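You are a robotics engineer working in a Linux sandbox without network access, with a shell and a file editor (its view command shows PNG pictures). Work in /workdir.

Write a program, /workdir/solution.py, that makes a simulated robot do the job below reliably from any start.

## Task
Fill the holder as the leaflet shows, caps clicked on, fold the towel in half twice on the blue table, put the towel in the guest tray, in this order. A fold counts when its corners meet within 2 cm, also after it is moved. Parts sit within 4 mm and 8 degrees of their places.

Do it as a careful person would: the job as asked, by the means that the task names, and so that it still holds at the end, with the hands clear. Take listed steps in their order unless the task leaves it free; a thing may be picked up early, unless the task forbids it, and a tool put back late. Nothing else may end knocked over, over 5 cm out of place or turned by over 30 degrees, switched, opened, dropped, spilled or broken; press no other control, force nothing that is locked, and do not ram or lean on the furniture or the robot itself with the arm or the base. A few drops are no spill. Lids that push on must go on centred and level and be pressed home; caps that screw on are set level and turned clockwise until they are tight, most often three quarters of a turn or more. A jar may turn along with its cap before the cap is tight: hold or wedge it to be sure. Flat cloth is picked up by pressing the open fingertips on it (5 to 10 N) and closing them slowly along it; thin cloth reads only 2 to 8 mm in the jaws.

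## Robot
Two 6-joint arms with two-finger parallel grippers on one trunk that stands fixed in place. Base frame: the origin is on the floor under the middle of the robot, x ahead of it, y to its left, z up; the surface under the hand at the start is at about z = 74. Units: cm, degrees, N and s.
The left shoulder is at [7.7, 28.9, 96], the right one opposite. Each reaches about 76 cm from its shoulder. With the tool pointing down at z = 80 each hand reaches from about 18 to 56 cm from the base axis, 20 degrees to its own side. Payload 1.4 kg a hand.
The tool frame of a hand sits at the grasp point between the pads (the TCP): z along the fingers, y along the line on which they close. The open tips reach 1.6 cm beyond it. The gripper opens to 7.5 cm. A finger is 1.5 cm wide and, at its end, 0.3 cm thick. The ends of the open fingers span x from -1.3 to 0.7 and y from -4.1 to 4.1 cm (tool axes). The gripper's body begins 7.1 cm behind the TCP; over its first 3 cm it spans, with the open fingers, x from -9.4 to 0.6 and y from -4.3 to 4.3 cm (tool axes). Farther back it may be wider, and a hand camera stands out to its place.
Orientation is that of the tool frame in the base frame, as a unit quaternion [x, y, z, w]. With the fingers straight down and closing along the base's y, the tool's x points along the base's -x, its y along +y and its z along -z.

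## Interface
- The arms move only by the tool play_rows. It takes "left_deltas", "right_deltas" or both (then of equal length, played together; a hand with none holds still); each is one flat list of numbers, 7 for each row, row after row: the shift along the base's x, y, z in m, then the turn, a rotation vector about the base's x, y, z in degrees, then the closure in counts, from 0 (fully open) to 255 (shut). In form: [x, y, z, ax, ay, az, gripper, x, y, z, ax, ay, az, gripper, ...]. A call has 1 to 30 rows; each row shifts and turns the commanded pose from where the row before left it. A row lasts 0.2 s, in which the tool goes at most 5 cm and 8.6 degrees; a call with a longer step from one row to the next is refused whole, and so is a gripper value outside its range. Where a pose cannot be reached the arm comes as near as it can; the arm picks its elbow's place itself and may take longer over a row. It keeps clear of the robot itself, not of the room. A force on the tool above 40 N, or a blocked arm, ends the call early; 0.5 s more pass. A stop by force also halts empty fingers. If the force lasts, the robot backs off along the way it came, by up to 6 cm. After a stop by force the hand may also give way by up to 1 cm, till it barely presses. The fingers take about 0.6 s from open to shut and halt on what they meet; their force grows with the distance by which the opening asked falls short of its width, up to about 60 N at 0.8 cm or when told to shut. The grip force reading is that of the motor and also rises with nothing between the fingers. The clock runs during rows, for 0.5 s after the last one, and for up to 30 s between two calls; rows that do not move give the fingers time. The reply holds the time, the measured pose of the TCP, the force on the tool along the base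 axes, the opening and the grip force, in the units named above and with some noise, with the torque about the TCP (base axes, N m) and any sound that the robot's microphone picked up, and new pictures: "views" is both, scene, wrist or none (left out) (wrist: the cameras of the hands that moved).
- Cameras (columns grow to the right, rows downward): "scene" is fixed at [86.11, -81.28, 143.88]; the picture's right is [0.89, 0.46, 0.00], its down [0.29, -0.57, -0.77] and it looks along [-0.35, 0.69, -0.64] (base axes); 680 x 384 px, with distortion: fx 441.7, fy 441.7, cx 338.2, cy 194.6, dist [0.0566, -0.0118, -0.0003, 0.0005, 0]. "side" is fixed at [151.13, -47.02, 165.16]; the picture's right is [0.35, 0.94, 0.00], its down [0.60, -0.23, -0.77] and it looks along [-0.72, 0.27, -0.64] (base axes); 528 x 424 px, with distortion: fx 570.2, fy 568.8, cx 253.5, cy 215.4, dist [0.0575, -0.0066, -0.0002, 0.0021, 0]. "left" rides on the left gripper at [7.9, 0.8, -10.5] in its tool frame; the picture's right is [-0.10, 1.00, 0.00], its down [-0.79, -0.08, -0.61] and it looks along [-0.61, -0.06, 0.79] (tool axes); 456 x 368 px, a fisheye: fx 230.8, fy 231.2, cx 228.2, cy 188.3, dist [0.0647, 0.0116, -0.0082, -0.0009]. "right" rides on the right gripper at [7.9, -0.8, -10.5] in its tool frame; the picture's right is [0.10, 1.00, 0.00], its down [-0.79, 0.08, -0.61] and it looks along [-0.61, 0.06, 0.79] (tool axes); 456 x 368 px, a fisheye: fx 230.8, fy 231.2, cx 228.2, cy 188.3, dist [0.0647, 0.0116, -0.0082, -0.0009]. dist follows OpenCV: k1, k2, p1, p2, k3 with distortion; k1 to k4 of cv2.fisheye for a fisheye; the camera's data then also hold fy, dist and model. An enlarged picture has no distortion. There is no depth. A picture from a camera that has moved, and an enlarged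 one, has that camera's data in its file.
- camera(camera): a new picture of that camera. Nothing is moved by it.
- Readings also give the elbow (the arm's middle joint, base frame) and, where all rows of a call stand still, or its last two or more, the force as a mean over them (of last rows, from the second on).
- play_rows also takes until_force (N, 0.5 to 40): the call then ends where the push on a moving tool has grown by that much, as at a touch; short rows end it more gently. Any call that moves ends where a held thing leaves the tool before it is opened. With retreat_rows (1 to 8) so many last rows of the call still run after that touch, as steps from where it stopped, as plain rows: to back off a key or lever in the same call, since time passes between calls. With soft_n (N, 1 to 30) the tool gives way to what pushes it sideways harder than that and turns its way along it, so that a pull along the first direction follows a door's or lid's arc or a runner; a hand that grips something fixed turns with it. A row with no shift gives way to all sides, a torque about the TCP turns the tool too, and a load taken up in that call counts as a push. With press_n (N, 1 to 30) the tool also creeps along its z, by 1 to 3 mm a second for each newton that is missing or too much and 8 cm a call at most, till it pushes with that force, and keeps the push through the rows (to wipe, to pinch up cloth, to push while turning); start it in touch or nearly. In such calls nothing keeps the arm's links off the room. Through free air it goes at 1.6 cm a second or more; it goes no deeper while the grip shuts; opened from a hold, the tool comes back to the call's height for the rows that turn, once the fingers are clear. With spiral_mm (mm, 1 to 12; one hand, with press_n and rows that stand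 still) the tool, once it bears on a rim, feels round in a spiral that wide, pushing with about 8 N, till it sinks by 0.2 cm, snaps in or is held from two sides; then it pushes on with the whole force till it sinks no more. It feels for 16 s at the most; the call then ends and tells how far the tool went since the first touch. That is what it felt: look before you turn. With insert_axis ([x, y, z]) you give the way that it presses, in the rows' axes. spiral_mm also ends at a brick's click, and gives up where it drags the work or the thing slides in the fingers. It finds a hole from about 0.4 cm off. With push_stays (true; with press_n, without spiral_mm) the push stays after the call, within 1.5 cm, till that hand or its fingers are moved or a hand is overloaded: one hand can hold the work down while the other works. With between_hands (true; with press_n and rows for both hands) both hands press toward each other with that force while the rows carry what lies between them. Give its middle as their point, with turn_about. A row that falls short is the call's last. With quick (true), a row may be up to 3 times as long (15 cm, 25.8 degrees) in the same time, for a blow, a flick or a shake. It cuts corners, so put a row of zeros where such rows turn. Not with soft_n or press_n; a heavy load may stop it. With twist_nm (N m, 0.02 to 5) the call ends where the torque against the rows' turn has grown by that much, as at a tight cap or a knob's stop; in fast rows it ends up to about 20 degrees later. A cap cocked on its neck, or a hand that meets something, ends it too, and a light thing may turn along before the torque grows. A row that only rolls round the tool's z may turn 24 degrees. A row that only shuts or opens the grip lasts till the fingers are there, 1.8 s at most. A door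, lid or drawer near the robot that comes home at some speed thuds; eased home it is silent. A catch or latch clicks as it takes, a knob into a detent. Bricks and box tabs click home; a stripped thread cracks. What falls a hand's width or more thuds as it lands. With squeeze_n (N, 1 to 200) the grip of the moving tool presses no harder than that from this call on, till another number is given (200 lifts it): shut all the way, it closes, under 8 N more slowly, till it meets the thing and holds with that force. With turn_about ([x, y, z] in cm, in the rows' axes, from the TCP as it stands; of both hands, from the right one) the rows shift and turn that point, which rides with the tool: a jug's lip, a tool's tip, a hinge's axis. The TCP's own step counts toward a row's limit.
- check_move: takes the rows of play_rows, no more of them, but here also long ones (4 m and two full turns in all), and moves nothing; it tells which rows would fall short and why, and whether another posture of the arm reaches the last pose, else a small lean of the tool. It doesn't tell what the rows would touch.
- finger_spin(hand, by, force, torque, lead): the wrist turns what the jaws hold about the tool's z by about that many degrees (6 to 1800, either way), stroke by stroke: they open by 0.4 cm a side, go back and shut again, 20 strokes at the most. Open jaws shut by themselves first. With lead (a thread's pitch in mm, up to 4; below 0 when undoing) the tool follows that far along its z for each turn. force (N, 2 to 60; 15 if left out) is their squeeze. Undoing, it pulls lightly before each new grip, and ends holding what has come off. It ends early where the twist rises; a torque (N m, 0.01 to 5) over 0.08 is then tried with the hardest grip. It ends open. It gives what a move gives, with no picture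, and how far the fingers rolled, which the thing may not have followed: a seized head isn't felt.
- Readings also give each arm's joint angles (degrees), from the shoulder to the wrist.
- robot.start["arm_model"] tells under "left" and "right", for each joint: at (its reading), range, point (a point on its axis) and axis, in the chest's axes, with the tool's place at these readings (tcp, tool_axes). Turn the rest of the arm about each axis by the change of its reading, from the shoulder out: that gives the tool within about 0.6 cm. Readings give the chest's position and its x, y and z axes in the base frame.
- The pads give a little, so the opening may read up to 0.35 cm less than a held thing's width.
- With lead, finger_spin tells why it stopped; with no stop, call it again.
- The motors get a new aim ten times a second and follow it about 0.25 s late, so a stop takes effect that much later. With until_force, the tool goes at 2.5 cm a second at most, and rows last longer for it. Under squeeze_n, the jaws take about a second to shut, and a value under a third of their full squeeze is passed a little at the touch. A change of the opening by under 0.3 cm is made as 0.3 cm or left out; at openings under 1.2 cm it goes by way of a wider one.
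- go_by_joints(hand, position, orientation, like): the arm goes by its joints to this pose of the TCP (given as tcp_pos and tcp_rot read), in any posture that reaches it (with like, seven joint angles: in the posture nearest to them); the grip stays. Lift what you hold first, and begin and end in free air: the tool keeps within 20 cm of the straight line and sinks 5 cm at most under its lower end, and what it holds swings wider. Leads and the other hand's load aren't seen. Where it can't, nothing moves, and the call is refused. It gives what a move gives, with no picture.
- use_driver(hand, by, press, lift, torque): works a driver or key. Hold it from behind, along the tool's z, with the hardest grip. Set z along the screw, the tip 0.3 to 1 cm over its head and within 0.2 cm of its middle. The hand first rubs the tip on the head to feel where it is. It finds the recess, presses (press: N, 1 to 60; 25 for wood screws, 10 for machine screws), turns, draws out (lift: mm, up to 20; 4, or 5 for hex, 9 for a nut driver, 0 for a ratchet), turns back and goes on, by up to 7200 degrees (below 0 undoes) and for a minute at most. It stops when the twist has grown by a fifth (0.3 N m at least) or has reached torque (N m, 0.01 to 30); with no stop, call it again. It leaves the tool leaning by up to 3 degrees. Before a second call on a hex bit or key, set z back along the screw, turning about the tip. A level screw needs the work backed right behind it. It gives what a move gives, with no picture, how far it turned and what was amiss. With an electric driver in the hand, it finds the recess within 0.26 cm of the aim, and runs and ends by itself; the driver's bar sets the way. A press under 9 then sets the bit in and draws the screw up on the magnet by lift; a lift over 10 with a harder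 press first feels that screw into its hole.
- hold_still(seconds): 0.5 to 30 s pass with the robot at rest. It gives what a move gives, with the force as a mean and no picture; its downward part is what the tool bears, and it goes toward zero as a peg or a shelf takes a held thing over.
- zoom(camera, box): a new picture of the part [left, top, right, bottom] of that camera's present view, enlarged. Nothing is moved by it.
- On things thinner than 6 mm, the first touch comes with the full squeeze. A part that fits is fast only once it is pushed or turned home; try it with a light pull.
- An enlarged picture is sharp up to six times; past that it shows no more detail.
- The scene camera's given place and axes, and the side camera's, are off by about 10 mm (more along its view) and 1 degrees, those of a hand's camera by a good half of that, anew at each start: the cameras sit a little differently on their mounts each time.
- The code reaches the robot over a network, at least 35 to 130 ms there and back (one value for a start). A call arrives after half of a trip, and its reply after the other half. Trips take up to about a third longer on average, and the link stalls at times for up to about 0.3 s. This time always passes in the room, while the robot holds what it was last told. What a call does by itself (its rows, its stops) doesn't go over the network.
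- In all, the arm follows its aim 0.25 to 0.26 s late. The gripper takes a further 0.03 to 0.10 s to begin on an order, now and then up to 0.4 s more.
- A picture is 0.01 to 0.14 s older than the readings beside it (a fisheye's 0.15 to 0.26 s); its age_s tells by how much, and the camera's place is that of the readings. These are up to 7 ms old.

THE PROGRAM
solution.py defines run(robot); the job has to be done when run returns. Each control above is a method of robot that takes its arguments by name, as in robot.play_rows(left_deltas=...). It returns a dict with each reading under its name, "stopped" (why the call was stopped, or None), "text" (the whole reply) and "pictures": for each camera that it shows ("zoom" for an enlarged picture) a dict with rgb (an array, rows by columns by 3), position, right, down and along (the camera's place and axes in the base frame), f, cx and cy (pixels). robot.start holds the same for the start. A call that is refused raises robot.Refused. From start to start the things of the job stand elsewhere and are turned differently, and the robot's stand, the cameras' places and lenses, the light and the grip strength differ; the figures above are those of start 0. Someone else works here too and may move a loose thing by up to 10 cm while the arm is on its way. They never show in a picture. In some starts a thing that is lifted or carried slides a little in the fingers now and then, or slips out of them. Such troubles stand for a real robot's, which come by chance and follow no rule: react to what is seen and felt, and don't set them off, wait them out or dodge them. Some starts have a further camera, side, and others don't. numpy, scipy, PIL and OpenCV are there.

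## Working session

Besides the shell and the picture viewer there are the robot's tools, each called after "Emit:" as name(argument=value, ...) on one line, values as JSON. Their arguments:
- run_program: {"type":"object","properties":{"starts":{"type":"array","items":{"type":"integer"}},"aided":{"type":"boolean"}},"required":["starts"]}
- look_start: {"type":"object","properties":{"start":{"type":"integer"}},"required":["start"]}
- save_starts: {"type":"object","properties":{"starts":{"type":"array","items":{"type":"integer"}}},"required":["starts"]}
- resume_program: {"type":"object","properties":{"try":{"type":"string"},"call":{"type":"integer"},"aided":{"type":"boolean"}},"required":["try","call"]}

Start 0 reads:
time_s: 0.0
left_tcp_pos: [31.74, 10.11, 96.1]
left_tcp_rot: [0.0, 1.0, -0.002, -0.003]
left_wrist_force: [0.4, 0.4, -0.5]
left_ft_torque: [0.01, 0.02, 0.01]
left_finger_gap: 7.5
left_finger_force: 0.1
left_joint angles: [33.3, 19.9, 0.0, 85.6, 74.7, 89.7, 33.3]
left_elbow: [15.21, 24.0, 120.8]
right_tcp_pos: [35.41, -17.5, 96.04]
right_tcp_rot: [0.001, 1.0, 0.002, 0.0]
right_wrist_force: [-0.9, 0.2, 0.5]
right_ft_torque: [0.0, 0.01, -0.02]
right_finger_gap: 7.5
right_finger_force: 0.0
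right_joint angles: [20.2, 19.5, 0.0, 86.2, 74.2, 89.8, 20.3]
right_elbow: [16.1, -26.28, 120.9]
chest position: [-0.0, -0.0, 96.01]
chest axes: [[1.0, 0.0, 0.0], [0.0, 1.0, 0.0], [0.0, 0.0, 1.0]]
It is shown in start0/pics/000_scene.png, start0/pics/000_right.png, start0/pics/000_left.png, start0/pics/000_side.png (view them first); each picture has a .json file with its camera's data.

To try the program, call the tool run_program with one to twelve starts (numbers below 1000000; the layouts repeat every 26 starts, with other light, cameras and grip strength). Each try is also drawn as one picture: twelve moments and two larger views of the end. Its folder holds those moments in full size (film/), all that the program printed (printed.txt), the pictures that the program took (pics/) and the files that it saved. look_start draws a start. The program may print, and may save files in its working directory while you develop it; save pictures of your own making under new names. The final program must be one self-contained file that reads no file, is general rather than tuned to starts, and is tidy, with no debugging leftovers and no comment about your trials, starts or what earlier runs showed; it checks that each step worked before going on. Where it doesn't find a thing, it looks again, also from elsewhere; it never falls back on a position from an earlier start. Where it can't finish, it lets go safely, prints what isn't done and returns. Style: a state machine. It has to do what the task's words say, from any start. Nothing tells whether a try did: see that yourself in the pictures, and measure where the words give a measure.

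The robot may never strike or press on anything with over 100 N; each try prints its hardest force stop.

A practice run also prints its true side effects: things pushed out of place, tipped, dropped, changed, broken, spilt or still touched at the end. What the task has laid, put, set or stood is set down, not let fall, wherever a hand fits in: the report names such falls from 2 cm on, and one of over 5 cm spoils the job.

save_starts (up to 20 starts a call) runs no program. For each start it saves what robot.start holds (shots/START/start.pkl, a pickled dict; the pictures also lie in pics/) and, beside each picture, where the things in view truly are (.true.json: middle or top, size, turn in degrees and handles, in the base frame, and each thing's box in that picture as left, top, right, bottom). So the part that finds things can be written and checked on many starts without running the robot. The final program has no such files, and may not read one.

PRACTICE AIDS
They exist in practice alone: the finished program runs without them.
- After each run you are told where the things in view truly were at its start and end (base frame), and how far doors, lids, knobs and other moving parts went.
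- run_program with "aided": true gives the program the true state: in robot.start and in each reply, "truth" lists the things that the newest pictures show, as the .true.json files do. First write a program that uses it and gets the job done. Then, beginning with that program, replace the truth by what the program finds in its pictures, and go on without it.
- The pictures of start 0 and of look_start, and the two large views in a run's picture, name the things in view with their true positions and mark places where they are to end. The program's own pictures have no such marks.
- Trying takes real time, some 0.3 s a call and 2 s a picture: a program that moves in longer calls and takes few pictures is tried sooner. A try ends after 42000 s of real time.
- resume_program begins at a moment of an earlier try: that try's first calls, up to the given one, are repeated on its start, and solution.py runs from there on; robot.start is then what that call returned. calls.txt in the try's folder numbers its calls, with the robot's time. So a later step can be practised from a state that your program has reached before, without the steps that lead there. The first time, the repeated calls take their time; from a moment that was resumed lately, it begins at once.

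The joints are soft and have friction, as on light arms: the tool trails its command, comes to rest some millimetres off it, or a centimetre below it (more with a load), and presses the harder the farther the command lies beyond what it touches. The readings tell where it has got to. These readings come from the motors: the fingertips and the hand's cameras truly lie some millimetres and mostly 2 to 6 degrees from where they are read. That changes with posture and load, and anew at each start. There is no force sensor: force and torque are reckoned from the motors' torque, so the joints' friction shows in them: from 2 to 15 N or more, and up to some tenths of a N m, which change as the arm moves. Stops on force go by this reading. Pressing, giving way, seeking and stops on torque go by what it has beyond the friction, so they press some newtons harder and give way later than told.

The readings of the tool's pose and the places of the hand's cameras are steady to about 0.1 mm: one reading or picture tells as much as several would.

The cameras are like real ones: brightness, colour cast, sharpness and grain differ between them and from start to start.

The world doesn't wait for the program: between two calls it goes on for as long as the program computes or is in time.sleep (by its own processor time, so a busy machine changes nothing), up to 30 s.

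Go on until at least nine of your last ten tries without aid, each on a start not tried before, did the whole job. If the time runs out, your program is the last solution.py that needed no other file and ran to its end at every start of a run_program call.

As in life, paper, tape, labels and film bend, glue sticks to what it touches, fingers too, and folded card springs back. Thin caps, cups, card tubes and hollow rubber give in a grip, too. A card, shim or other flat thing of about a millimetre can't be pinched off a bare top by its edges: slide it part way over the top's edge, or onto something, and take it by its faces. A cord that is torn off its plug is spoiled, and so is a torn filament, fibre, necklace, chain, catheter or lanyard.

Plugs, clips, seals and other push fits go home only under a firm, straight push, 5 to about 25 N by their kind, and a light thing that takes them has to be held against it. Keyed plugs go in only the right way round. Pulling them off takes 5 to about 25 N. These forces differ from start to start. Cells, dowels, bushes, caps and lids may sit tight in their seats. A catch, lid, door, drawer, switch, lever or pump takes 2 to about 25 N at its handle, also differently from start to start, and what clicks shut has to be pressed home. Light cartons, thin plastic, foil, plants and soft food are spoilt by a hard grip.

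```bash
cd /workdir; ls -laR . | head -60; nproc; free -g; python3 -V
```

```text
.:
total 16
drwxr-xr-x  4 agent agent 4096 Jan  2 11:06 .
drwxr-xr-x 22 root  root  4096 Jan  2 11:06 ..
drwxr-xr-x  2 agent agent 4096 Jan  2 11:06 pics
drwxr-xr-x  3 agent agent 4096 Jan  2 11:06 start0

./pics:
total 8
drwxr-xr-x 2 agent agent 4096 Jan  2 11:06 .
drwxr-xr-x 4 agent agent 4096 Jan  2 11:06 ..

./start0:
total 12
drwxr-xr-x 3 agent agent 4096 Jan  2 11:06 .
drwxr-xr-x 4 agent agent 4096 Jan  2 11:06 ..
drwxr-xr-x 2 agent agent 4096 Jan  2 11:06 pics

./start0/pics:
total 1192
drwxr-xr-x 2 agent agent   4096 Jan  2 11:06 .
drwxr-xr-x 3 agent agent   4096 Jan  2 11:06 ..
-rw-r--r-- 1 agent agent    271 Jan  1  1970 000_left.json
-rw-r--r-- 1 agent agent 240411 Jan  1  1970 000_left.png
-rw-r--r-- 1 agent agent    274 Jan  1  1970 000_right.json
-rw-r--r-- 1 agent agent 265327 Jan  1  1970 000_right.png
-rw-r--r-- 1 agent agent    273 Jan  1  1970 000_scene.json
-rw-r--r-- 1 agent agent 374564 Jan  1  1970 000_scene.png
-rw-r--r-- 1 agent agent    276 Jan  1  1970 000_side.json
-rw-r--r-- 1 agent agent 308501 Jan  1  1970 000_side.png
2
               total        used        free      shared  buff/cache   available
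Mem:               3           0           3           0           0           3
Swap:              0           0           0
Python 3.13.15
```

View /workdir/start0/pics/000_scene.png

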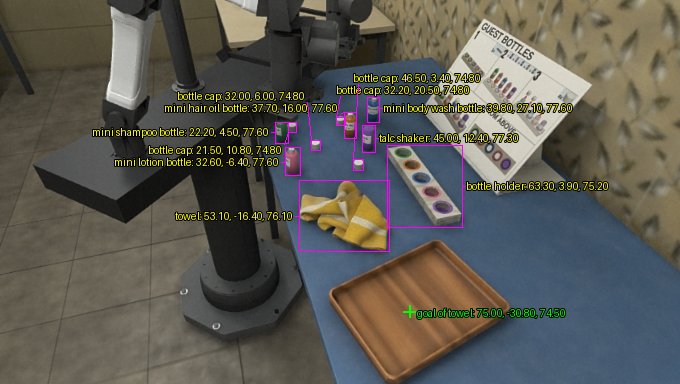

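View /workdir/start0/pics/000_side.png

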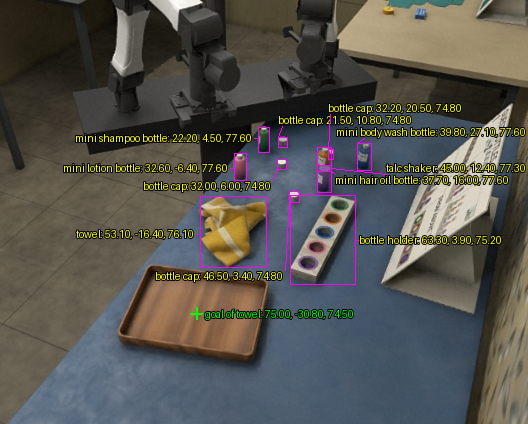

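View /workdir/start0/pics/000_left.png

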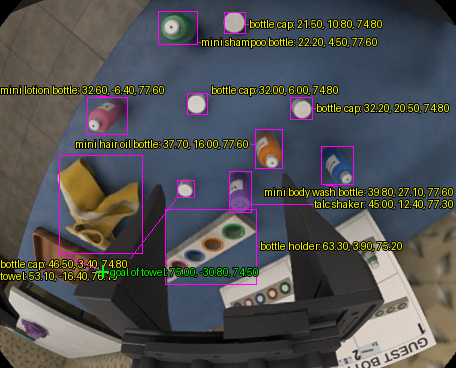

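View /workdir/start0/pics/000_right.png

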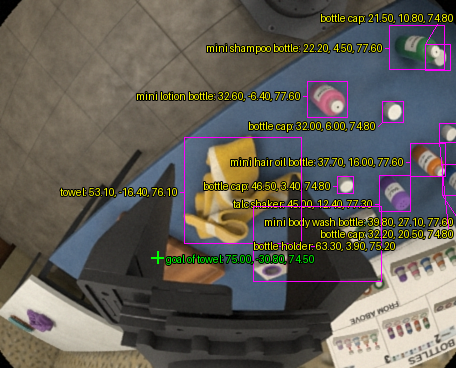

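Emit:
save_starts(starts=[0,1,2,3,4,5,6,7,8,9,10,11,12,13,14,15,16,17,18,19])

```text
shots/0: start.pkl, pics/000_scene.true.json, pics/000_right.true.json, pics/000_left.true.json, pics/000_side.true.json
shots/1: start.pkl, pics/000_scene.true.json, pics/000_right.true.json, pics/000_left.true.json, pics/000_side.true.json
shots/2: start.pkl, pics/000_scene.true.json, pics/000_right.true.json, pics/000_left.true.json, pics/000_side.true.json
shots/3: start.pkl, pics/000_scene.true.json, pics/000_right.true.json, pics/000_left.true.json, pics/000_side.true.json
shots/4: start.pkl, pics/000_scene.true.json, pics/000_right.true.json, pics/000_left.true.json, pics/000_side.true.json
shots/5: start.pkl, pics/000_scene.true.json, pics/000_right.true.json, pics/000_left.true.json, pics/000_side.true.json
shots/6: start.pkl, pics/000_scene.true.json, pics/000_right.true.json, pics/000_left.true.json, pics/000_side.true.json
shots/7: start.pkl, pics/000_scene.true.json, pics/000_right.true.json, pics/000_left.true.json, pics/000_side.true.json
shots/8: start.pkl, pics/000_scene.true.json, pics/000_right.true.json, pics/000_left.true.json, pics/000_side.true.json
shots/9: start.pkl, pics/000_scene.true.json, pics/000_right.true.json, pics/000_left.true.json, pics/000_side.true.json
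shots/10: start.pkl, pics/000_scene.true.json, pics/000_right.true.json, pics/000_left.true.json, pics/000_side.true.json
shots/11: start.pkl, pics/000_scene.true.json, pics/000_right.true.json, pics/000_left.true.json, pics/000_side.true.json
shots/12: start.pkl, pics/000_scene.true.json, pics/000_right.true.json, pics/000_left.true.json, pics/000_side.true.json
shots/13: start.pkl, pics/000_scene.true.json, pics/000_right.true.json, pics/000_left.true.json, pics/000_side.true.json
shots/14: start.pkl, pics/000_scene.true.json, pics/000_right.true.json, pics/000_left.true.json, pics/000_side.true.json
shots/15: start.pkl, pics/000_scene.true.json, pics/000_right.true.json, pics/000_left.true.json, pics/000_side.true.json
shots/16: start.pkl, pics/000_scene.true.json, pics/000_right.true.json, pics/000_left.true.json, pics/000_side.true.json
shots/17: start.pkl, pics/000_scene.true.json, pics/000_right.true.json, pics/000_left.true.json, pics/000_side.true.json
shots/18: start.pkl, pics/000_scene.true.json, pics/000_right.true.json, pics/000_left.true.json, pics/000_side.true.json
shots/19: start.pkl, pics/000_scene.true.json, pics/000_right.true.json, pics/000_left.true.json, pics/000_side.true.json
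```

Emit:
save_starts(starts=[20,21,22,23,24,25])

```text
shots/20: start.pkl, pics/000_scene.true.json, pics/000_right.true.json, pics/000_left.true.json, pics/000_side.true.json
shots/21: start.pkl, pics/000_scene.true.json, pics/000_right.true.json, pics/000_left.true.json, pics/000_side.true.json
shots/22: start.pkl, pics/000_scene.true.json, pics/000_right.true.json, pics/000_left.true.json, pics/000_side.true.json
shots/23: start.pkl, pics/000_scene.true.json, pics/000_right.true.json, pics/000_left.true.json, pics/000_side.true.json
shots/24: start.pkl, pics/000_scene.true.json, pics/000_right.true.json, pics/000_left.true.json, pics/000_side.true.json
shots/25: start.pkl, pics/000_scene.true.json, pics/000_right.true.json, pics/000_left.true.json, pics/000_side.true.json
```

```bash
cd /workdir; ls -R shots/0; cat shots/0/pics/000_scene.true.json; echo; cat shots/0/pics/000_left.json; echo; python3 -c "
import pickle
d=pickle.load(open('shots/0/start.pkl','rb'))
for k,v in d.items():
    if k=='pictures':
        for c,p in v.items():
            print(c,{a:(b.shape if a=='rgb' else b) for a,b in p.items()})
    else: print(k,repr(v))
"; pip list 2>/dev/null
```

```text
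shots/0:
pics
start.pkl

shots/0/pics:
000_left.json
000_left.png
000_left.true.json
000_right.json
000_right.png
000_right.true.json
000_scene.json
000_scene.png
000_scene.true.json
000_side.json
000_side.png
000_side.true.json
{"time_s": 0.0, "things": [{"name": "mini shampoo bottle", "centre": [22.2, 4.5, 77.6], "size": [3.2, 3.2, 7.2], "yaw": -44.0, "tilt": 0, "foot_top_z": [74.0, 81.2], "box": [275, 122, 288, 143]}, {"name": "mini hair oil bottle", "centre": [37.7, 16.0, 77.6], "size": [3.2, 3.2, 7.2], "yaw": 0.0, "tilt": 0, "foot_top_z": [74.0, 81.2], "box": [344, 112, 356, 138]}, {"name": "mini body wash bottle", "centre": [39.8, 27.1, 77.6], "size": [3.2, 3.2, 7.2], "yaw": 13.0, "tilt": 0, "foot_top_z": [74.0, 81.2], "box": [367, 97, 379, 122]}, {"name": "mini lotion bottle", "centre": [32.6, -6.4, 77.6], "size": [3.2, 3.2, 7.2], "yaw": -63.0, "tilt": 0, "foot_top_z": [74.0, 81.2], "box": [285, 147, 300, 175]}, {"name": "talc shaker", "centre": [45.0, 12.4, 77.3], "size": [3.2, 3.2, 6.6], "yaw": -27.0, "tilt": 0, "foot_top_z": [74.0, 80.6], "box": [362, 125, 375, 152]}, {"name": "bottle cap", "centre": [21.5, 10.8, 74.8], "size": [2.5, 2.5, 1.7], "yaw": -145.0, "tilt": 0, "foot_top_z": [74.0, 75.7], "box": [288, 122, 296, 132]}, {"name": "bottle cap", "centre": [32.0, 6.0, 74.8], "size": [2.5, 2.5, 1.7], "yaw": -31.0, "tilt": 0, "foot_top_z": [74.0, 75.7], "box": [311, 140, 320, 150]}, {"name": "bottle cap", "centre": [32.2, 20.5, 74.8], "size": [2.5, 2.5, 1.7], "yaw": -26.0, "tilt": 0, "foot_top_z": [74.0, 75.7], "box": [336, 117, 345, 125]}, {"name": "bottle cap", "centre": [46.5, 3.4, 74.8], "size": [2.5, 2.5, 1.7], "yaw": 89.0, "tilt": 0, "foot_top_z": [74.0, 75.7], "box": [353, 159, 363, 170]}, {"name": "towel", "centre": [53.1, -16.4, 76.1], "corners": [[41.0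, -14.9, 74.4], [58.6, -23.6, 76.5], [64.4, -20.8, 74.6], [46.2, -5.3, 74.3]], "top_z": 81.0, "own_corners": [[44.6, -13.7, 74.3], [55.3, -21.4, 74.3], [56.1, -24.1, 77.1], [46.2, -5.3, 74.3]], "lies_open": 0.24, "box": [299, 180, 389, 251]}, {"name": "blue table", "top": [64.3, 4.9, 74.0], "size": [139.0, 71.0], "yaw": -45.0}, {"name": "tray", "top": [75.0, -30.8, 74.5], "size": [19.0, 26.0], "yaw": -31.0}, {"name": "bottle holder", "centre": [63.3, 3.9, 75.2], "size": [28.6, 6.0, 2.4], "yaw": -45.0, "tilt": 0, "foot_top_z": [74.0, 76.4], "box": [387, 145, 462, 227]}]}
{"position": [23.9, 11.02, 106.77], "right": [0.0964, 0.9953, -0.0029], "down": [0.79, -0.0748, 0.6085], "along": [0.6054, -0.061, -0.7935], "f": 230.8, "cx": 228.2, "cy": 188.3, "fy": 231.2, "dist": [0.0647, 0.0116, -0.0082, -0.0009], "model": "fisheye", "age_s": 0.179}
stopped None
text 'time_s: 0.0\nleft_tcp_pos: [31.74, 10.11, 96.1]\nleft_tcp_rot: [0.0, 1.0, -0.002, -0.003]\nleft_wrist_force: [0.4, 0.4, -0.5]\nleft_ft_torque: [0.01, 0.02, 0.01]\nleft_finger_gap: 7.5\nleft_finger_force: 0.1\nleft_joint angles: [33.3, 19.9, 0.0, 85.6, 74.7, 89.7, 33.3]\nleft_elbow: [15.21, 24.0, 120.8]\nright_tcp_pos: [35.41, -17.5, 96.04]\nright_tcp_rot: [0.001, 1.0, 0.002, 0.0]\nright_wrist_force: [-0.9, 0.2, 0.5]\nright_ft_torque: [0.0, 0.01, -0.02]\nright_finger_gap: 7.5\nright_finger_force: 0.0\nright_joint angles: [20.2, 19.5, 0.0, 86.2, 74.2, 89.8, 20.3]\nright_elbow: [16.1, -26.28, 120.9]\nchest position: [-0.0, -0.0, 96.01]\nchest axes: [[1.0, 0.0, 0.0], [0.0, 1.0, 0.0], [0.0, 0.0, 1.0]]'
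time_s 0.0
left_tcp_pos [31.74, 10.11, 96.1]
left_tcp_rot [0.0, 1.0, -0.002, -0.003]
left_wrist_force [0.4, 0.4, -0.5]
left_ft_torque [0.01, 0.02, 0.01]
left_finger_gap 7.5
left_finger_force 0.1
left_joint angles [33.3, 19.9, 0.0, 85.6, 74.7, 89.7, 33.3]
left_elbow [15.21, 24.0, 120.8]
right_tcp_pos [35.41, -17.5, 96.04]
right_tcp_rot [0.001, 1.0, 0.002, 0.0]
right_wrist_force [-0.9, 0.2, 0.5]
right_ft_torque [0.0, 0.01, -0.02]
right_finger_gap 7.5
right_finger_force 0.0
right_joint angles [20.2, 19.5, 0.0, 86.2, 74.2, 89.8, 20.3]
right_elbow [16.1, -26.28, 120.9]
chest position [-0.0, -0.0, 96.01]
chest axes [[1.0, 0.0, 0.0], [0.0, 1.0, 0.0], [0.0, 0.0, 1.0]]
scene {'position': array([ 86.11, -81.28, 143.88]), 'right': array([0.8899, 0.4562, 0.    ]), 'down': array([ 0.29  , -0.5658, -0.7718]), 'along': array([-0.3521,  0.6869, -0.6358]), 'f': 441.7, 'cx': 338.2, 'cy': 194.6, 'fy': 441.7, 'dist': array([ 0.0566, -0.0118, -0.0003,  0.0005,  0.    ]), 'model': 'radial', 'age_s': 0.074, 'rgb': (384, 680, 3)}
right {'position': array([ 27.51, -18.38, 106.46]), 'right': array([-0.0971,  0.9952,  0.0048]), 'down': array([0.7869, 0.0737, 0.6127]), 'along': array([ 0.6094,  0.0632, -0.7903]), 'f': 230.8, 'cx': 228.2, 'cy': 188.3, 'fy': 231.2, 'dist': array([ 0.0647,  0.0116, -0.0082, -0.0009]), 'model': 'fisheye', 'age_s': 0.173, 'rgb': (368, 456, 3)}
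left {'position': array([ 23.9 ,  11.02, 106.77]), 'right': array([ 0.0964,  0.9953, -0.0029]), 'down': array([ 0.79  , -0.0748,  0.6085]), 'along': array([ 0.6054, -0.061 , -0.7935]), 'f': 230.8, 'cx': 228.2, 'cy': 188.3, 'fy': 231.2, 'dist': array([ 0.0647,  0.0116, -0.0082, -0.0009]), 'model': 'fisheye', 'age_s': 0.179, 'rgb': (368, 456, 3)}
side {'position': array([151.13, -47.02, 165.16]), 'right': array([0.3514, 0.9362, 0.    ]), 'down': array([ 0.6016, -0.2258, -0.7662]), 'along': array([-0.7174,  0.2692, -0.6426]), 'f': 570.2, 'cx': 253.5, 'cy': 215.4, 'fy': 568.8, 'dist': array([ 0.0575, -0.0066, -0.0002,  0.0021,  0.    ]), 'model': 'radial', 'age_s': 0.115, 'rgb': (424, 528, 3)}
arm_model {'left': {'at': [33.29, 19.85, 0.0, 85.59, 74.67, 89.7, 33.29], 'range': [[-148.0, 173.0], [-88.0, 118.0], [0.0, 0.0], [2.0, 175.0], [-88.0, 88.0], [2.0, 178.0], [-118.0, 118.0]], 'point': [[6.0, 30.0, -4.09], [7.67, 28.9, 0.0], [7.67, 28.9, 0.0], [15.16, 23.98, 24.83], [36.24, 10.14, 24.09], [39.53, 7.98, 16.68], [36.21, 10.14, 13.16]], 'axis': [[0.0, 0.0, -1.0], [0.5489, 0.8359, 0.0], [0.0, 0.0, 0.0], [0.5489, 0.8359, 0.0], [0.5489, 0.8359, 0.0], [0.8359, -0.5489, -0.002], [0.0045, 0.0032, 1.0]], 'slides': [False, False, False, False, False, False, False], 'tcp': [31.75, 10.1, 0.08], 'tool_axes': [[-1.0, 0.0, 0.0045], [-0.0001, 1.0, -0.0032], [-0.0045, -0.0032, -1.0]]}, 'right': {'at': [20.18, 19.46, 0.0, 86.18, 74.24, 89.79, 20.25], 'range': [[-148.0, 173.0], [-88.0, 118.0], [0.0, 0.0], [2.0, 175.0], [-88.0, 88.0], [2.0, 178.0], [-118.0, 118.0]], 'point': [[6.0, -30.0, -4.09], [7.88, -29.31, 0.0], [7.88, -29.31, 0.0], [16.13, -26.27, 24.89], [39.79, -17.57, 24.06], [43.52, -16.21, 16.67], [39.81, -17.56, 13.13]], 'axis': [[0.0, 0.0, 1.0], [-0.345, 0.9386, 0.0], [0.0, 0.0,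 0.0], [-0.345, 0.9386, 0.0], [-0.345, 0.9386, 0.0], [-0.9386, -0.345, -0.0021], [0.0007, 0.0041, -1.0]], 'slides': [False, False, False, False, False, False, False], 'tcp': [35.42, -17.5, 0.03], 'tool_axes': [[-1.0, 0.0012, -0.0007], [0.0012, 1.0, 0.0041], [0.0007, 0.0041, -1.0]]}}
```

```bash
cd /workdir; python3 -c "
import json,glob
for s in range(26):
    th={}
    print('---',s)
    d=json.load(open(f'shots/{s}/pics/000_scene.true.json'))
    for t in d['things']:
        t=dict(t); t.pop('box',None)
        n=t.pop('name')
        if n=='towel': print('  ',n,t['centre'],t['own_corners'],t['top_z'],t['lies_open'])
        else: print('  ',n,t.get('centre',t.get('top')),t['size'],t['yaw'],t.get('tilt'))
" | head -220; python3 -c "import numpy,scipy,cv2,PIL;print(numpy.__version__,scipy.__version__,cv2.__version__,PIL.__version__)"; python3 -c "import matplotlib"; python3 -c "import sklearn"; python3 -c "import torch"; which gcc g++ cc
```

```text
--- 0
   mini shampoo bottle [22.2, 4.5, 77.6] [3.2, 3.2, 7.2] -44.0 0
   mini hair oil bottle [37.7, 16.0, 77.6] [3.2, 3.2, 7.2] 0.0 0
   mini body wash bottle [39.8, 27.1, 77.6] [3.2, 3.2, 7.2] 13.0 0
   mini lotion bottle [32.6, -6.4, 77.6] [3.2, 3.2, 7.2] -63.0 0
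   talc shaker [45.0, 12.4, 77.3] [3.2, 3.2, 6.6] -27.0 0
   bottle cap [21.5, 10.8, 74.8] [2.5, 2.5, 1.7] -145.0 0
   bottle cap [32.0, 6.0, 74.8] [2.5, 2.5, 1.7] -31.0 0
   bottle cap [32.2, 20.5, 74.8] [2.5, 2.5, 1.7] -26.0 0
   bottle cap [46.5, 3.4, 74.8] [2.5, 2.5, 1.7] 89.0 0
   towel [53.1, -16.4, 76.1] [[44.6, -13.7, 74.3], [55.3, -21.4, 74.3], [56.1, -24.1, 77.1], [46.2, -5.3, 74.3]] 81.0 0.24
   blue table [64.3, 4.9, 74.0] [139.0, 71.0] -45.0 None
   tray [75.0, -30.8, 74.5] [19.0, 26.0] -31.0 None
   bottle holder [63.3, 3.9, 75.2] [28.6, 6.0, 2.4] -45.0 0
--- 1
   mini shampoo bottle [39.1, 24.1, 77.6] [3.2, 3.2, 7.2] 162.0 0
   mini hair oil bottle [45.8, 20.2, 77.6] [3.2, 3.2, 7.2] -49.0 0
   mini body wash bottle [63.1, 29.2, 77.6] [3.2, 3.2, 7.2] 98.0 0
   mini lotion bottle [47.6, 12.4, 77.6] [3.2, 3.2, 7.2] -126.0 0
   talc shaker [62.0, 17.7, 77.3] [3.2, 3.2, 6.6] 94.0 0
   bottle cap [56.7, 24.6, 74.8] [2.5, 2.5, 1.7] -175.0 0
   bottle cap [47.8, 29.5, 74.8] [2.5, 2.5, 1.7] -65.0 0
   bottle cap [49.9, 39.3, 74.8] [2.5, 2.5, 1.7] -116.0 0
   bottle cap [41.1, 12.0, 74.8] [2.5, 2.5, 1.7] -56.0 0
   towel [38.3, -8.0, 76.2] [[33.3, 1.0, 74.3], [35.7, -12.7, 74.3], [36.0, -19.7, 76.2], [40.3, 4.4, 74.3]] 80.9 0.25
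   blue table [59.0, -2.0, 74.0] [139.0, 71.0] -90.0 None
   tray [43.5, -34.5, 74.5] [19.0, 26.0] -79.0 None
   bottle holder [57.5, -2.0, 75.2] [28.6, 6.0, 2.4] -90.0 0
   guest tray [43.5, -34.5, 75.4] [20.0, 27.0, 2.8] -79.0 0
--- 2
   mini shampoo bottle [41.1, 31.4, 77.6] [3.2, 3.2, 7.2] 142.0 0
   mini hair oil bottle [34.6, 44.3, 77.6] [3.2, 3.2, 7.2] 103.0 0
   mini body wash bottle [54.0, 56.1, 77.6] [3.2, 3.2, 7.2] 42.0 0
   mini lotion bottle [27.9, 45.7, 77.6] [3.2, 3.2, 7.2] -70.0 0
   talc shaker [40.2, 38.6, 77.3] [3.2, 3.2, 6.6] 101.0 0
   bottle cap [54.5, 44.8, 74.8] [2.5, 2.5, 1.7] 1.0 0
   bottle cap [65.0, 42.8, 74.8] [2.5, 2.5, 1.7] 104.0 0
   bottle cap [53.5, 38.2, 74.8] [2.5, 2.5, 1.7] 4.0 0
   bottle cap [47.5, 35.4, 74.8] [2.5, 2.5, 1.7] 57.0 0
   towel [43.0, 13.5, 76.1] [[44.4, 22.6, 74.3], [38.2, 10.8, 74.3], [36.0, 10.0, 77.1], [52.5, 21.3, 74.4]] 81.2 0.23
   blue table [59.0, 18.0, 74.0] [139.0, 71.0] -90.0 None
   tray [45.3, -10.5, 74.5] [19.0, 26.0] -93.0 None
   guest tray [45.3, -10.5, 75.4] [20.0, 27.0, 2.8] -93.0 0
   bottle holder [57.5, 18.0, 75.2] [28.6, 6.0, 2.4] -90.0 0
--- 3
   mini shampoo bottle [51.7, 18.0, 77.6] [3.2, 3.2, 7.2] 176.0 0
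   mini hair oil bottle [76.4, 18.5, 77.6] [3.2, 3.2, 7.2] 27.0 0
   mini body wash bottle [32.2, 11.8, 77.6] [3.2, 3.2, 7.2] 161.0 0
   mini lotion bottle [62.8, 14.0, 77.6] [3.2, 3.2, 7.2] -108.0 0
   talc shaker [52.3, 7.5, 77.3] [3.2, 3.2, 6.6] 70.0 0
   bottle cap [45.7, 26.6, 74.8] [2.5, 2.5, 1.7] -64.0 0
   bottle cap [54.1, 23.5, 74.8] [2.5, 2.5, 1.7] 90.0 0
   bottle cap [52.6, 38.9, 74.8] [2.5, 2.5, 1.7] -158.0 0
   bottle cap [46.7, 10.9, 74.8] [2.5, 2.5, 1.7] 67.0 0
   towel [46.9, -14.5, 76.3] [[43.2, -5.2, 74.3], [43.0, -18.4, 74.3], [44.2, -27.9, 74.3], [49.9, -3.6, 74.3]] 81.5 0.26
   blue table [64.0, -7.0, 74.0] [139.0, 71.0] -90.0 None
   tray [48.2, -42.3, 74.5] [19.0, 26.0] -119.0 None
   bottle holder [62.5, -7.0, 75.2] [28.6, 6.0, 2.4] -90.0 0
   guest tray [48.2, -42.3, 75.4] [20.0, 27.0, 2.8] -119.0 0
--- 4
   mini shampoo bottle [34.3, 53.0, 77.6] [3.2, 3.2, 7.2] -91.0 0
   mini hair oil bottle [24.2, 27.5, 77.6] [3.2, 3.2, 7.2] 127.0 0
   mini body wash bottle [24.8, 61.6, 77.6] [3.2, 3.2, 7.2] 143.0 0
   mini lotion bottle [17.9, 60.2, 77.6] [3.2, 3.2, 7.2] -6.0 0
   talc shaker [36.6, 66.9, 77.3] [3.2, 3.2, 6.6] 11.0 0
   bottle cap [5.5, 45.2, 74.8] [2.5, 2.5, 1.7] -90.0 0
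   bottle cap [24.7, 36.7, 74.8] [2.5, 2.5, 1.7] 48.0 0
   bottle cap [31.8, 47.9, 74.8] [2.5, 2.5, 1.7] -61.0 0
   bottle cap [23.6, 46.9, 74.8] [2.5, 2.5, 1.7] -168.0 0
   towel [40.3, 22.2, 76.1] [[35.9, 29.8, 74.3], [38.6, 17.0, 74.3], [37.1, 15.2, 76.9], [43.8, 34.2, 74.3]] 81.1 0.24
   blue table [50.2, 40.3, 74.0] [139.0, 71.0] -45.0 None
   tray [65.7, 8.3, 74.5] [19.0, 26.0] -51.0 None
   bottle holder [49.1, 39.2, 75.2] [28.6, 6.0, 2.4] -45.0 0
--- 5
   mini shampoo bottle [62.9, 23.8, 77.6] [3.2, 3.2, 7.2] -33.0 0
   mini hair oil bottle [49.2, -2.2, 77.6] [3.2, 3.2, 7.2] -1.0 0
   mini body wash bottle [61.0, 8.9, 77.6] [3.2, 3.2, 7.2] 176.0 0
   mini lotion bottle [37.8, 15.1, 77.6] [3.2, 3.2, 7.2] 175.0 0
   talc shaker [49.3, 23.8, 77.3] [3.2, 3.2, 6.6] -138.0 0
   bottle cap [42.3, 2.0, 74.8] [2.5, 2.5, 1.7] -66.0 0
   bottle cap [57.3, 14.8, 74.8] [2.5, 2.5, 1.7] -147.0 0
   bottle cap [29.3, -1.4, 74.8] [2.5, 2.5, 1.7] 117.0 0
   bottle cap [42.4, 20.4, 74.8] [2.5, 2.5, 1.7] -88.0 0
   towel [39.8, -16.1, 76.1] [[42.7, -7.1, 74.3], [34.6, -17.9, 74.3], [32.4, -18.2, 76.8], [50.1, -9.1, 74.5]] 80.9 0.24
   blue table [59.0, -12.0, 74.0] [139.0, 71.0] -90.0 None
   tray [48.1, -41.3, 74.5] [19.0, 26.0] -102.0 None
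   bottle holder [57.5, -12.0, 75.2] [28.6, 6.0, 2.4] -90.0 0
   guest tray [48.1, -41.3, 75.4] [20.0, 27.0, 2.8] -102.0 0
--- 6
   mini shampoo bottle [47.7, 12.6, 77.6] [3.2, 3.2, 7.2] 77.0 0
   mini hair oil bottle [50.3, -3.4, 77.6] [3.2, 3.2, 7.2] 110.0 0
   mini body wash bottle [56.1, 30.5, 77.6] [3.2, 3.2, 7.2] 128.0 0
   mini lotion bottle [55.2, 11.6, 77.6] [3.2, 3.2, 7.2] -19.0 0
   talc shaker [28.8, 6.5, 77.3] [3.2, 3.2, 6.6] 2.0 0
   bottle cap [58.2, 5.9, 74.8] [2.5, 2.5, 1.7] -74.0 0
   bottle cap [32.8, -2.3, 74.8] [2.5, 2.5, 1.7] -29.0 0
   bottle cap [36.0, 9.8, 74.8] [2.5, 2.5, 1.7] -11.0 0
   bottle cap [42.2, 20.2, 74.8] [2.5, 2.5, 1.7] 7.0 0
   towel [44.4, -16.5, 76.4] [[41.8, -7.2, 74.3], [39.3, -19.4, 74.3], [37.8, -23.8, 77.9], [48.5, -4.7, 74.3]] 81.1 0.24
   blue table [59.0, -12.0, 74.0] [139.0, 71.0] -90.0 None
   tray [49.1, -52.2, 74.5] [19.0, 26.0] -106.0 None
   bottle holder [57.5, -12.0, 75.2] [28.6, 6.0, 2.4] -90.0 0
--- 7
   mini shampoo bottle [40.4, 33.3, 77.6] [3.2, 3.2, 7.2] 161.0 0
   mini hair oil bottle [38.5, 55.8, 77.6] [3.2, 3.2, 7.2] 54.0 0
   mini body wash bottle [30.6, 24.4, 77.6] [3.2, 3.2, 7.2] 17.0 0
   mini lotion bottle [43.6, 42.8, 77.6] [3.2, 3.2, 7.2] -162.0 0
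   talc shaker [31.8, 41.4, 77.3] [3.2, 3.2, 6.6] -5.0 0
   bottle cap [35.8, 22.4, 74.8] [2.5, 2.5, 1.7] -46.0 0
   bottle cap [21.2, 40.0, 74.8] [2.5, 2.5, 1.7] -19.0 0
   bottle cap [43.9, 27.1, 74.8] [2.5, 2.5, 1.7] 70.0 0
   bottle cap [25.4, 28.1, 74.8] [2.5, 2.5, 1.7] -24.0 0
   towel [52.0, 6.1, 76.2] [[44.9, 13.0, 74.3], [50.3, 0.8, 74.3], [52.0, -3.6, 76.5], [50.2, 18.1, 74.3]] 81.1 0.24
   blue table [64.3, 26.2, 74.0] [139.0, 71.0] -45.0 None
   tray [75.7, -10.7, 74.5] [19.0, 26.0] -36.0 None
   bottle holder [63.3, 25.1, 75.2] [28.6, 6.0, 2.4] -45.0 0
   leaflet [69.5, 44.5, 87.3] [42.0, 19.3, 26.5] -45.0 0
--- 8
   mini shampoo bottle [69.6, 21.6, 77.6] [3.2, 3.2, 7.2] -65.0 0
   mini hair oil bottle [47.2, 11.8, 77.6] [3.2, 3.2, 7.2] -151.0 0
   mini body wash bottle [44.0, 19.3, 77.6] [3.2, 3.2, 7.2] 171.0 0
   mini lotion bottle [50.2, 25.9, 77.6] [3.2, 3.2, 7.2] -160.0 0
   talc shaker [56.4, 20.4, 77.3] [3.2, 3.2, 6.6] 166.0 0
   bottle cap [64.5, 2.7, 74.8] [2.5, 2.5, 1.7] 32.0 0
   bottle cap [60.3, 9.2, 74.8] [2.5, 2.5, 1.7] -127.0 0
   bottle cap [55.0, 0.1, 74.8] [2.5, 2.5, 1.7] 70.0 0
   bottle cap [70.8, 1.9, 74.8] [2.5, 2.5, 1.7] 51.0 0
   towel [35.0, -3.3, 76.1] [[41.0, 4.4, 74.3], [29.8, -2.9, 74.3], [21.8, -8.8, 74.6], [47.0, 1.3, 74.3]] 80.9 0.26
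   blue table [54.4, -14.9, 74.0] [139.0, 71.0] -135.0 None
   tray [23.7, -28.8, 74.5] [19.0, 26.0] -148.0 None
   guest tray [23.7, -28.8, 75.4] [20.0, 27.0, 2.8] -148.0 0
   bottle holder [53.4, -13.8, 75.2] [28.6, 6.0, 2.4] -135.0 0
--- 9
   mini shampoo bottle [52.2, 16.8, 77.6] [3.2, 3.2, 7.2] 161.0 0
   mini hair oil bottle [68.2, 28.1, 77.6] [3.2, 3.2, 7.2] -171.0 0
   mini body wash bottle [55.9, 23.9, 77.6] [3.2, 3.2, 7.2] -159.0 0
   mini lotion bottle [36.8, 41.5, 77.6] [3.2, 3.2, 7.2] -45.0 0
   talc shaker [66.5, 39.8, 77.3] [3.2, 3.2, 6.6] 69.0 0
   bottle cap [40.2, 27.5, 74.8] [2.5, 2.5, 1.7] 140.0 0
   bottle cap [46.8, 25.1, 74.8] [2.5, 2.5, 1.7] 162.0 0
   bottle cap [35.2, 32.8, 74.8] [2.5, 2.5, 1.7] -22.0 0
   bottle cap [50.5, 37.2, 74.8] [2.5, 2.5, 1.7] -179.0 0
   towel [44.9, -0.2, 76.2] [[40.5, 7.6, 74.3], [42.4, -5.3, 74.3], [42.3, -8.3, 78.3], [47.5, 12.1, 74.4]] 81.3 0.23
   blue table [64.0, 3.0, 74.0] [139.0, 71.0] -90.0 None
   tray [49.3, -31.7, 74.5] [19.0, 26.0] -68.0 None
   guest tray [49.3, -31.7, 75.4] [20.0, 27.0, 2.8] -68.0 0
   bottle holder [62.5, 3.0, 75.2] [28.6, 6.0, 2.4] -90.0 0
--- 10
   mini shampoo bottle [45.1, 30.0, 77.6] [3.2, 3.2, 7.2] 141.0 0
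   mini hair oil bottle [50.9, 25.2, 77.6] [3.2, 3.2, 7.2] -102.0 0
   mini body wash bottle [31.4, 12.1, 77.6] [3.2, 3.2, 7.2] -39.0 0
   mini lotion bottle [30.9, 5.8, 77.6] [3.2, 3.2, 7.2] 87.0 0
   talc shaker [38.8, 17.5, 77.3] [3.2, 3.2, 6.6] 5.0 0
   bottle cap [46.8, 38.3, 74.8] [2.5, 2.5, 1.7] 135.0 0
   bottle cap [45.4, 21.2, 74.8] [2.5, 2.5, 1.7] 160.0 0
   bottle cap [54.0, 31.1, 74.8] [2.5, 2.5, 1.7] 13.0 0
   bottle cap [26.1, 20.1, 74.8] [2.5, 2.5, 1.7] 174.0 0
   towel [45.5, -6.1, 76.2] [[44.8, 3.4, 74.3], [41.6, -10.1, 74.3], [39.7, -9.8, 77.0], [52.7, 3.5, 74.3]] 81.1 0.22
   blue table [59.0, -2.0, 74.0] [139.0, 71.0] -90.0 None
   tray [50.7, -39.1, 74.5] [19.0, 26.0] -67.0 None
   bottle holder [57.5, -2.0, 75.2] [28.6, 6.0, 2.4] -90.0 0
   guest tray [50.7, -39.1, 75.4] [20.0, 27.0, 2.8] -67.0 0
   leaflet [73.8, 1.8, 87.3] [42.0, 19.3, 26.5] -84.0 0
--- 11
   mini shampoo bottle [47.9, 29.6, 77.6] [3.2, 3.2, 7.2] 35.0 0
   mini hair oil bottle [30.9, 48.5, 77.6] [3.2, 3.2, 7.2] -173.0 0
   mini body wash bottle [33.0, 16.1, 77.6] [3.2, 3.2, 7.2] -88.0 0
   mini lotion bottle [41.9, 19.9, 77.6] [3.2, 3.2, 7.2] -124.0 0
   talc shaker [26.8, 23.8, 77.3] [3.2, 3.2, 6.6] 107.0 0
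   bottle cap [20.0, 22.1, 74.8] [2.5, 2.5, 1.7] 82.0 0
   bottle cap [34.2, 7.4, 74.8] [2.5, 2.5, 1.7] 52.0 0
   bottle cap [36.5, 33.7, 74.8] [2.5, 2.5, 1.7] -138.0 0
   bottle cap [22.1, 8.8, 74.8] [2.5, 2.5, 1.7] -66.0 0
   towel [50.9, -0.7, 76.3] [[44.9, 6.8, 74.3], [49.6, -5.6, 74.3], [50.2, -9.4, 78.6], [51.9, 12.0, 74.5]] 81.7 0.24
   blue table [60.8, 15.6, 74.0] [139.0, 71.0] -45.0 None
   tray [74.5, -20.1, 74.5] [19.0, 26.0] -36.0 None
   bottle holder [59.8, 14.5, 75.2] [28.6, 6.0, 2.4] -45.0 0
--- 12
   mini shampoo bottle [34.0, 12.3, 77.6] [3.2, 3.2, 7.2] -83.0 0
   mini hair oil bottle [62.5, 10.0, 77.6] [3.2, 3.2, 7.2] -25.0 0
   mini body wash bottle [35.3, 3.7, 77.6] [3.2, 3.2, 7.2] -104.0 0
   mini lotion bottle [36.1, 24.2, 77.6] [3.2, 3.2, 7.2] 137.0 0
   talc shaker [65.4, 26.3, 77.3] [3.2, 3.2, 6.6] -29.0 0
   bottle cap [44.5, 16.1, 74.8] [2.5, 2.5, 1.7] -129.0 0
   bottle cap [39.1, 11.9, 74.8] [2.5, 2.5, 1.7] -66.0 0
   bottle cap [45.8, 22.8, 74.8] [2.5, 2.5, 1.7] -29.0 0
   bottle cap [51.4, 7.2, 74.8] [2.5, 2.5, 1.7] 155.0 0
   towel [40.3, -18.8, 76.5] [[37.4, -9.5, 74.3], [36.5, -22.6, 74.3], [43.6, -33.7, 77.6], [44.5, -9.0, 74.3]] 81.2 0.25
   blue table [59.0, -12.0, 74.0] [139.0, 71.0] -90.0 None
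   tray [55.1, -38.5, 74.5] [19.0, 26.0] -92.0 None
   bottle holder [57.5, -12.0, 75.2] [28.6, 6.0, 2.4] -90.0 0
   guest tray [55.1, -38.5, 75.4] [20.0, 27.0, 2.8] -92.0 0
--- 13
   mini shampoo bottle [29.2, 9.9, 77.6] [3.2, 3.2, 7.2] -143.0 0
   mini hair oil bottle [67.8, 36.6, 77.6] [3.2, 3.2, 7.2] -171.0 0
   mini body wash bottle [41.6, 23.2, 77.6] [3.2, 3.2, 7.2] 97.0 0
   mini lotion bottle [28.3, 2.5, 77.6] [3.2, 3.2, 7.2] 175.0 0
   talc shaker [69.7, 23.1, 77.3] [3.2, 3.2, 6.6] 28.0 0
   bottle cap [45.6, 40.3, 74.8] [2.5, 2.5, 1.7] -46.0 0
   bottle cap [51.0, 15.9, 74.8] [2.5, 2.5, 1.7] -170.0 0
   bottle cap [41.7, 15.7, 74.8] [2.5, 2.5, 1.7] 22.0 0
   bottle cap [59.0, 36.2, 74.8] [2.5, 2.5, 1.7] -175.0 0
   towel [43.6, -4.3, 76.4] [[44.4, 5.5, 74.3], [39.3, -7.0, 74.3], [37.1, -9.8, 78.2], [52.0, 4.8, 74.5]] 81.9 0.23
   blue table [59.0, -2.0, 74.0] [139.0, 71.0] -90.0 None
   tray [44.9, -40.8, 74.5] [19.0, 26.0] -78.0 None
   bottle holder [57.5, -2.0, 75.2] [28.6, 6.0, 2.4] -90.0 0
   guest tray [44.9, -40.8, 75.4] [20.0, 27.0, 2.8] -78.0 0
--- 14
   mini shampoo bottle [27.7, 39.6, 77.6] [3.2, 3.2, 7.2] -158.0 0
   mini hair oil bottle [48.3, 37.6, 77.6] [3.2, 3.2, 7.2] -18.0 0
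   mini body wash bottle [41.7, 7.4, 77.6] [3.2, 3.2, 7.2] -41.0 0
   mini lotion bottle [32.0, 12.6, 77.6] [3.2, 3.2, 7.2] -174.0 0
   talc shaker [25.2, 16.3, 77.3] [3.2, 3.2, 6.6] -10.0 0
   bottle cap [46.6, 18.0, 74.8] [2.5, 2.5, 1.7] 155.0 0
   bottle cap [34.0, 34.0, 74.8] [2.5, 2.5, 1.7] 42.0 0
   bottle cap [55.6, 29.2, 74.8] [2.5, 2.5, 1.7] -54.0 0
   bottle cap [44.5, 12.4, 74.8] [2.5, 2.5, 1.7] 121.0 0
   towel [55.9, -8.3, 76.6] [[47.1, -3.5, 74.3], [54.9, -13.5, 74.3], [64.2, -21.2, 75.6], [52.9, 2.6, 74.3]] 81.8 0.24
   blue table [64.3, 12.0, 74.0] [139.0, 71.0] -45.0 None
   tray [74.2, -25.5, 74.5] [19.0, 26.0] -43.0 None
2.3.5 1.16.1 4.12.0 12.3.0Exception ignored on flushing sys.stdout:
BrokenPipeError: [Errno 32] Broken pipe
Traceback (most recent call last):
  File "<string>", line 1, in <module>
    import matplotlib
ModuleNotFoundError: No module named 'matplotlib'
Traceback (most recent call last):
  File "<string>", line 1, in <module>
    import sklearn
ModuleNotFoundError: No module named 'sklearn'
Traceback (most recent call last):
  File "<string>", line 1, in <module>
    import torch
ModuleNotFoundError: No module named 'torch'
which: no gcc in (/usr/local/sbin:/usr/local/bin:/usr/sbin:/usr/bin:/sbin:/bin)
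which: no g++ in (/usr/local/sbin:/usr/local/bin:/usr/sbin:/usr/bin:/sbin:/bin)
which: no cc in (/usr/local/sbin:/usr/local/bin:/usr/sbin:/usr/bin:/sbin:/bin)
```

```bash
cd /workdir; mkdir -p v; cat > mont.py <<'E'
import sys,pickle,numpy as np,cv2
def mont(ims,cols,scale=1):
    h=max(i.shape[0] for i in ims);w=max(i.shape[1] for i in ims)
    rows=(len(ims)+cols-1)//cols
    M=np.zeros((rows*h,cols*w,3),np.uint8)
    for k,i in enumerate(ims):
        M[(k//cols)*h:(k//cols)*h+i.shape[0],(k%cols)*w:(k%cols)*w+i.shape[1]]=i
    if scale!=1: M=cv2.resize(M,None,fx=scale,fy=scale,interpolation=cv2.INTER_AREA if scale<1 else cv2.INTER_CUBIC)
    return M
def save(n,M): cv2.imwrite(n,M[...,::-1])
E
python3 -c "
from mont import *
for k in range(3):
    ims=[]
    for s in range(k*9,min(26,k*9+9)):
        d=pickle.load(open(f'shots/{s}/start.pkl','rb'))
        i=d['pictures']['scene']['rgb'].copy(); cv2.putText(i,str(s),(5,20),0,0.7,(255,255,0),2); ims.append(i)
    save(f'v/scene{k}.png',mont(ims,3))
"
```

```text
(no output)
```

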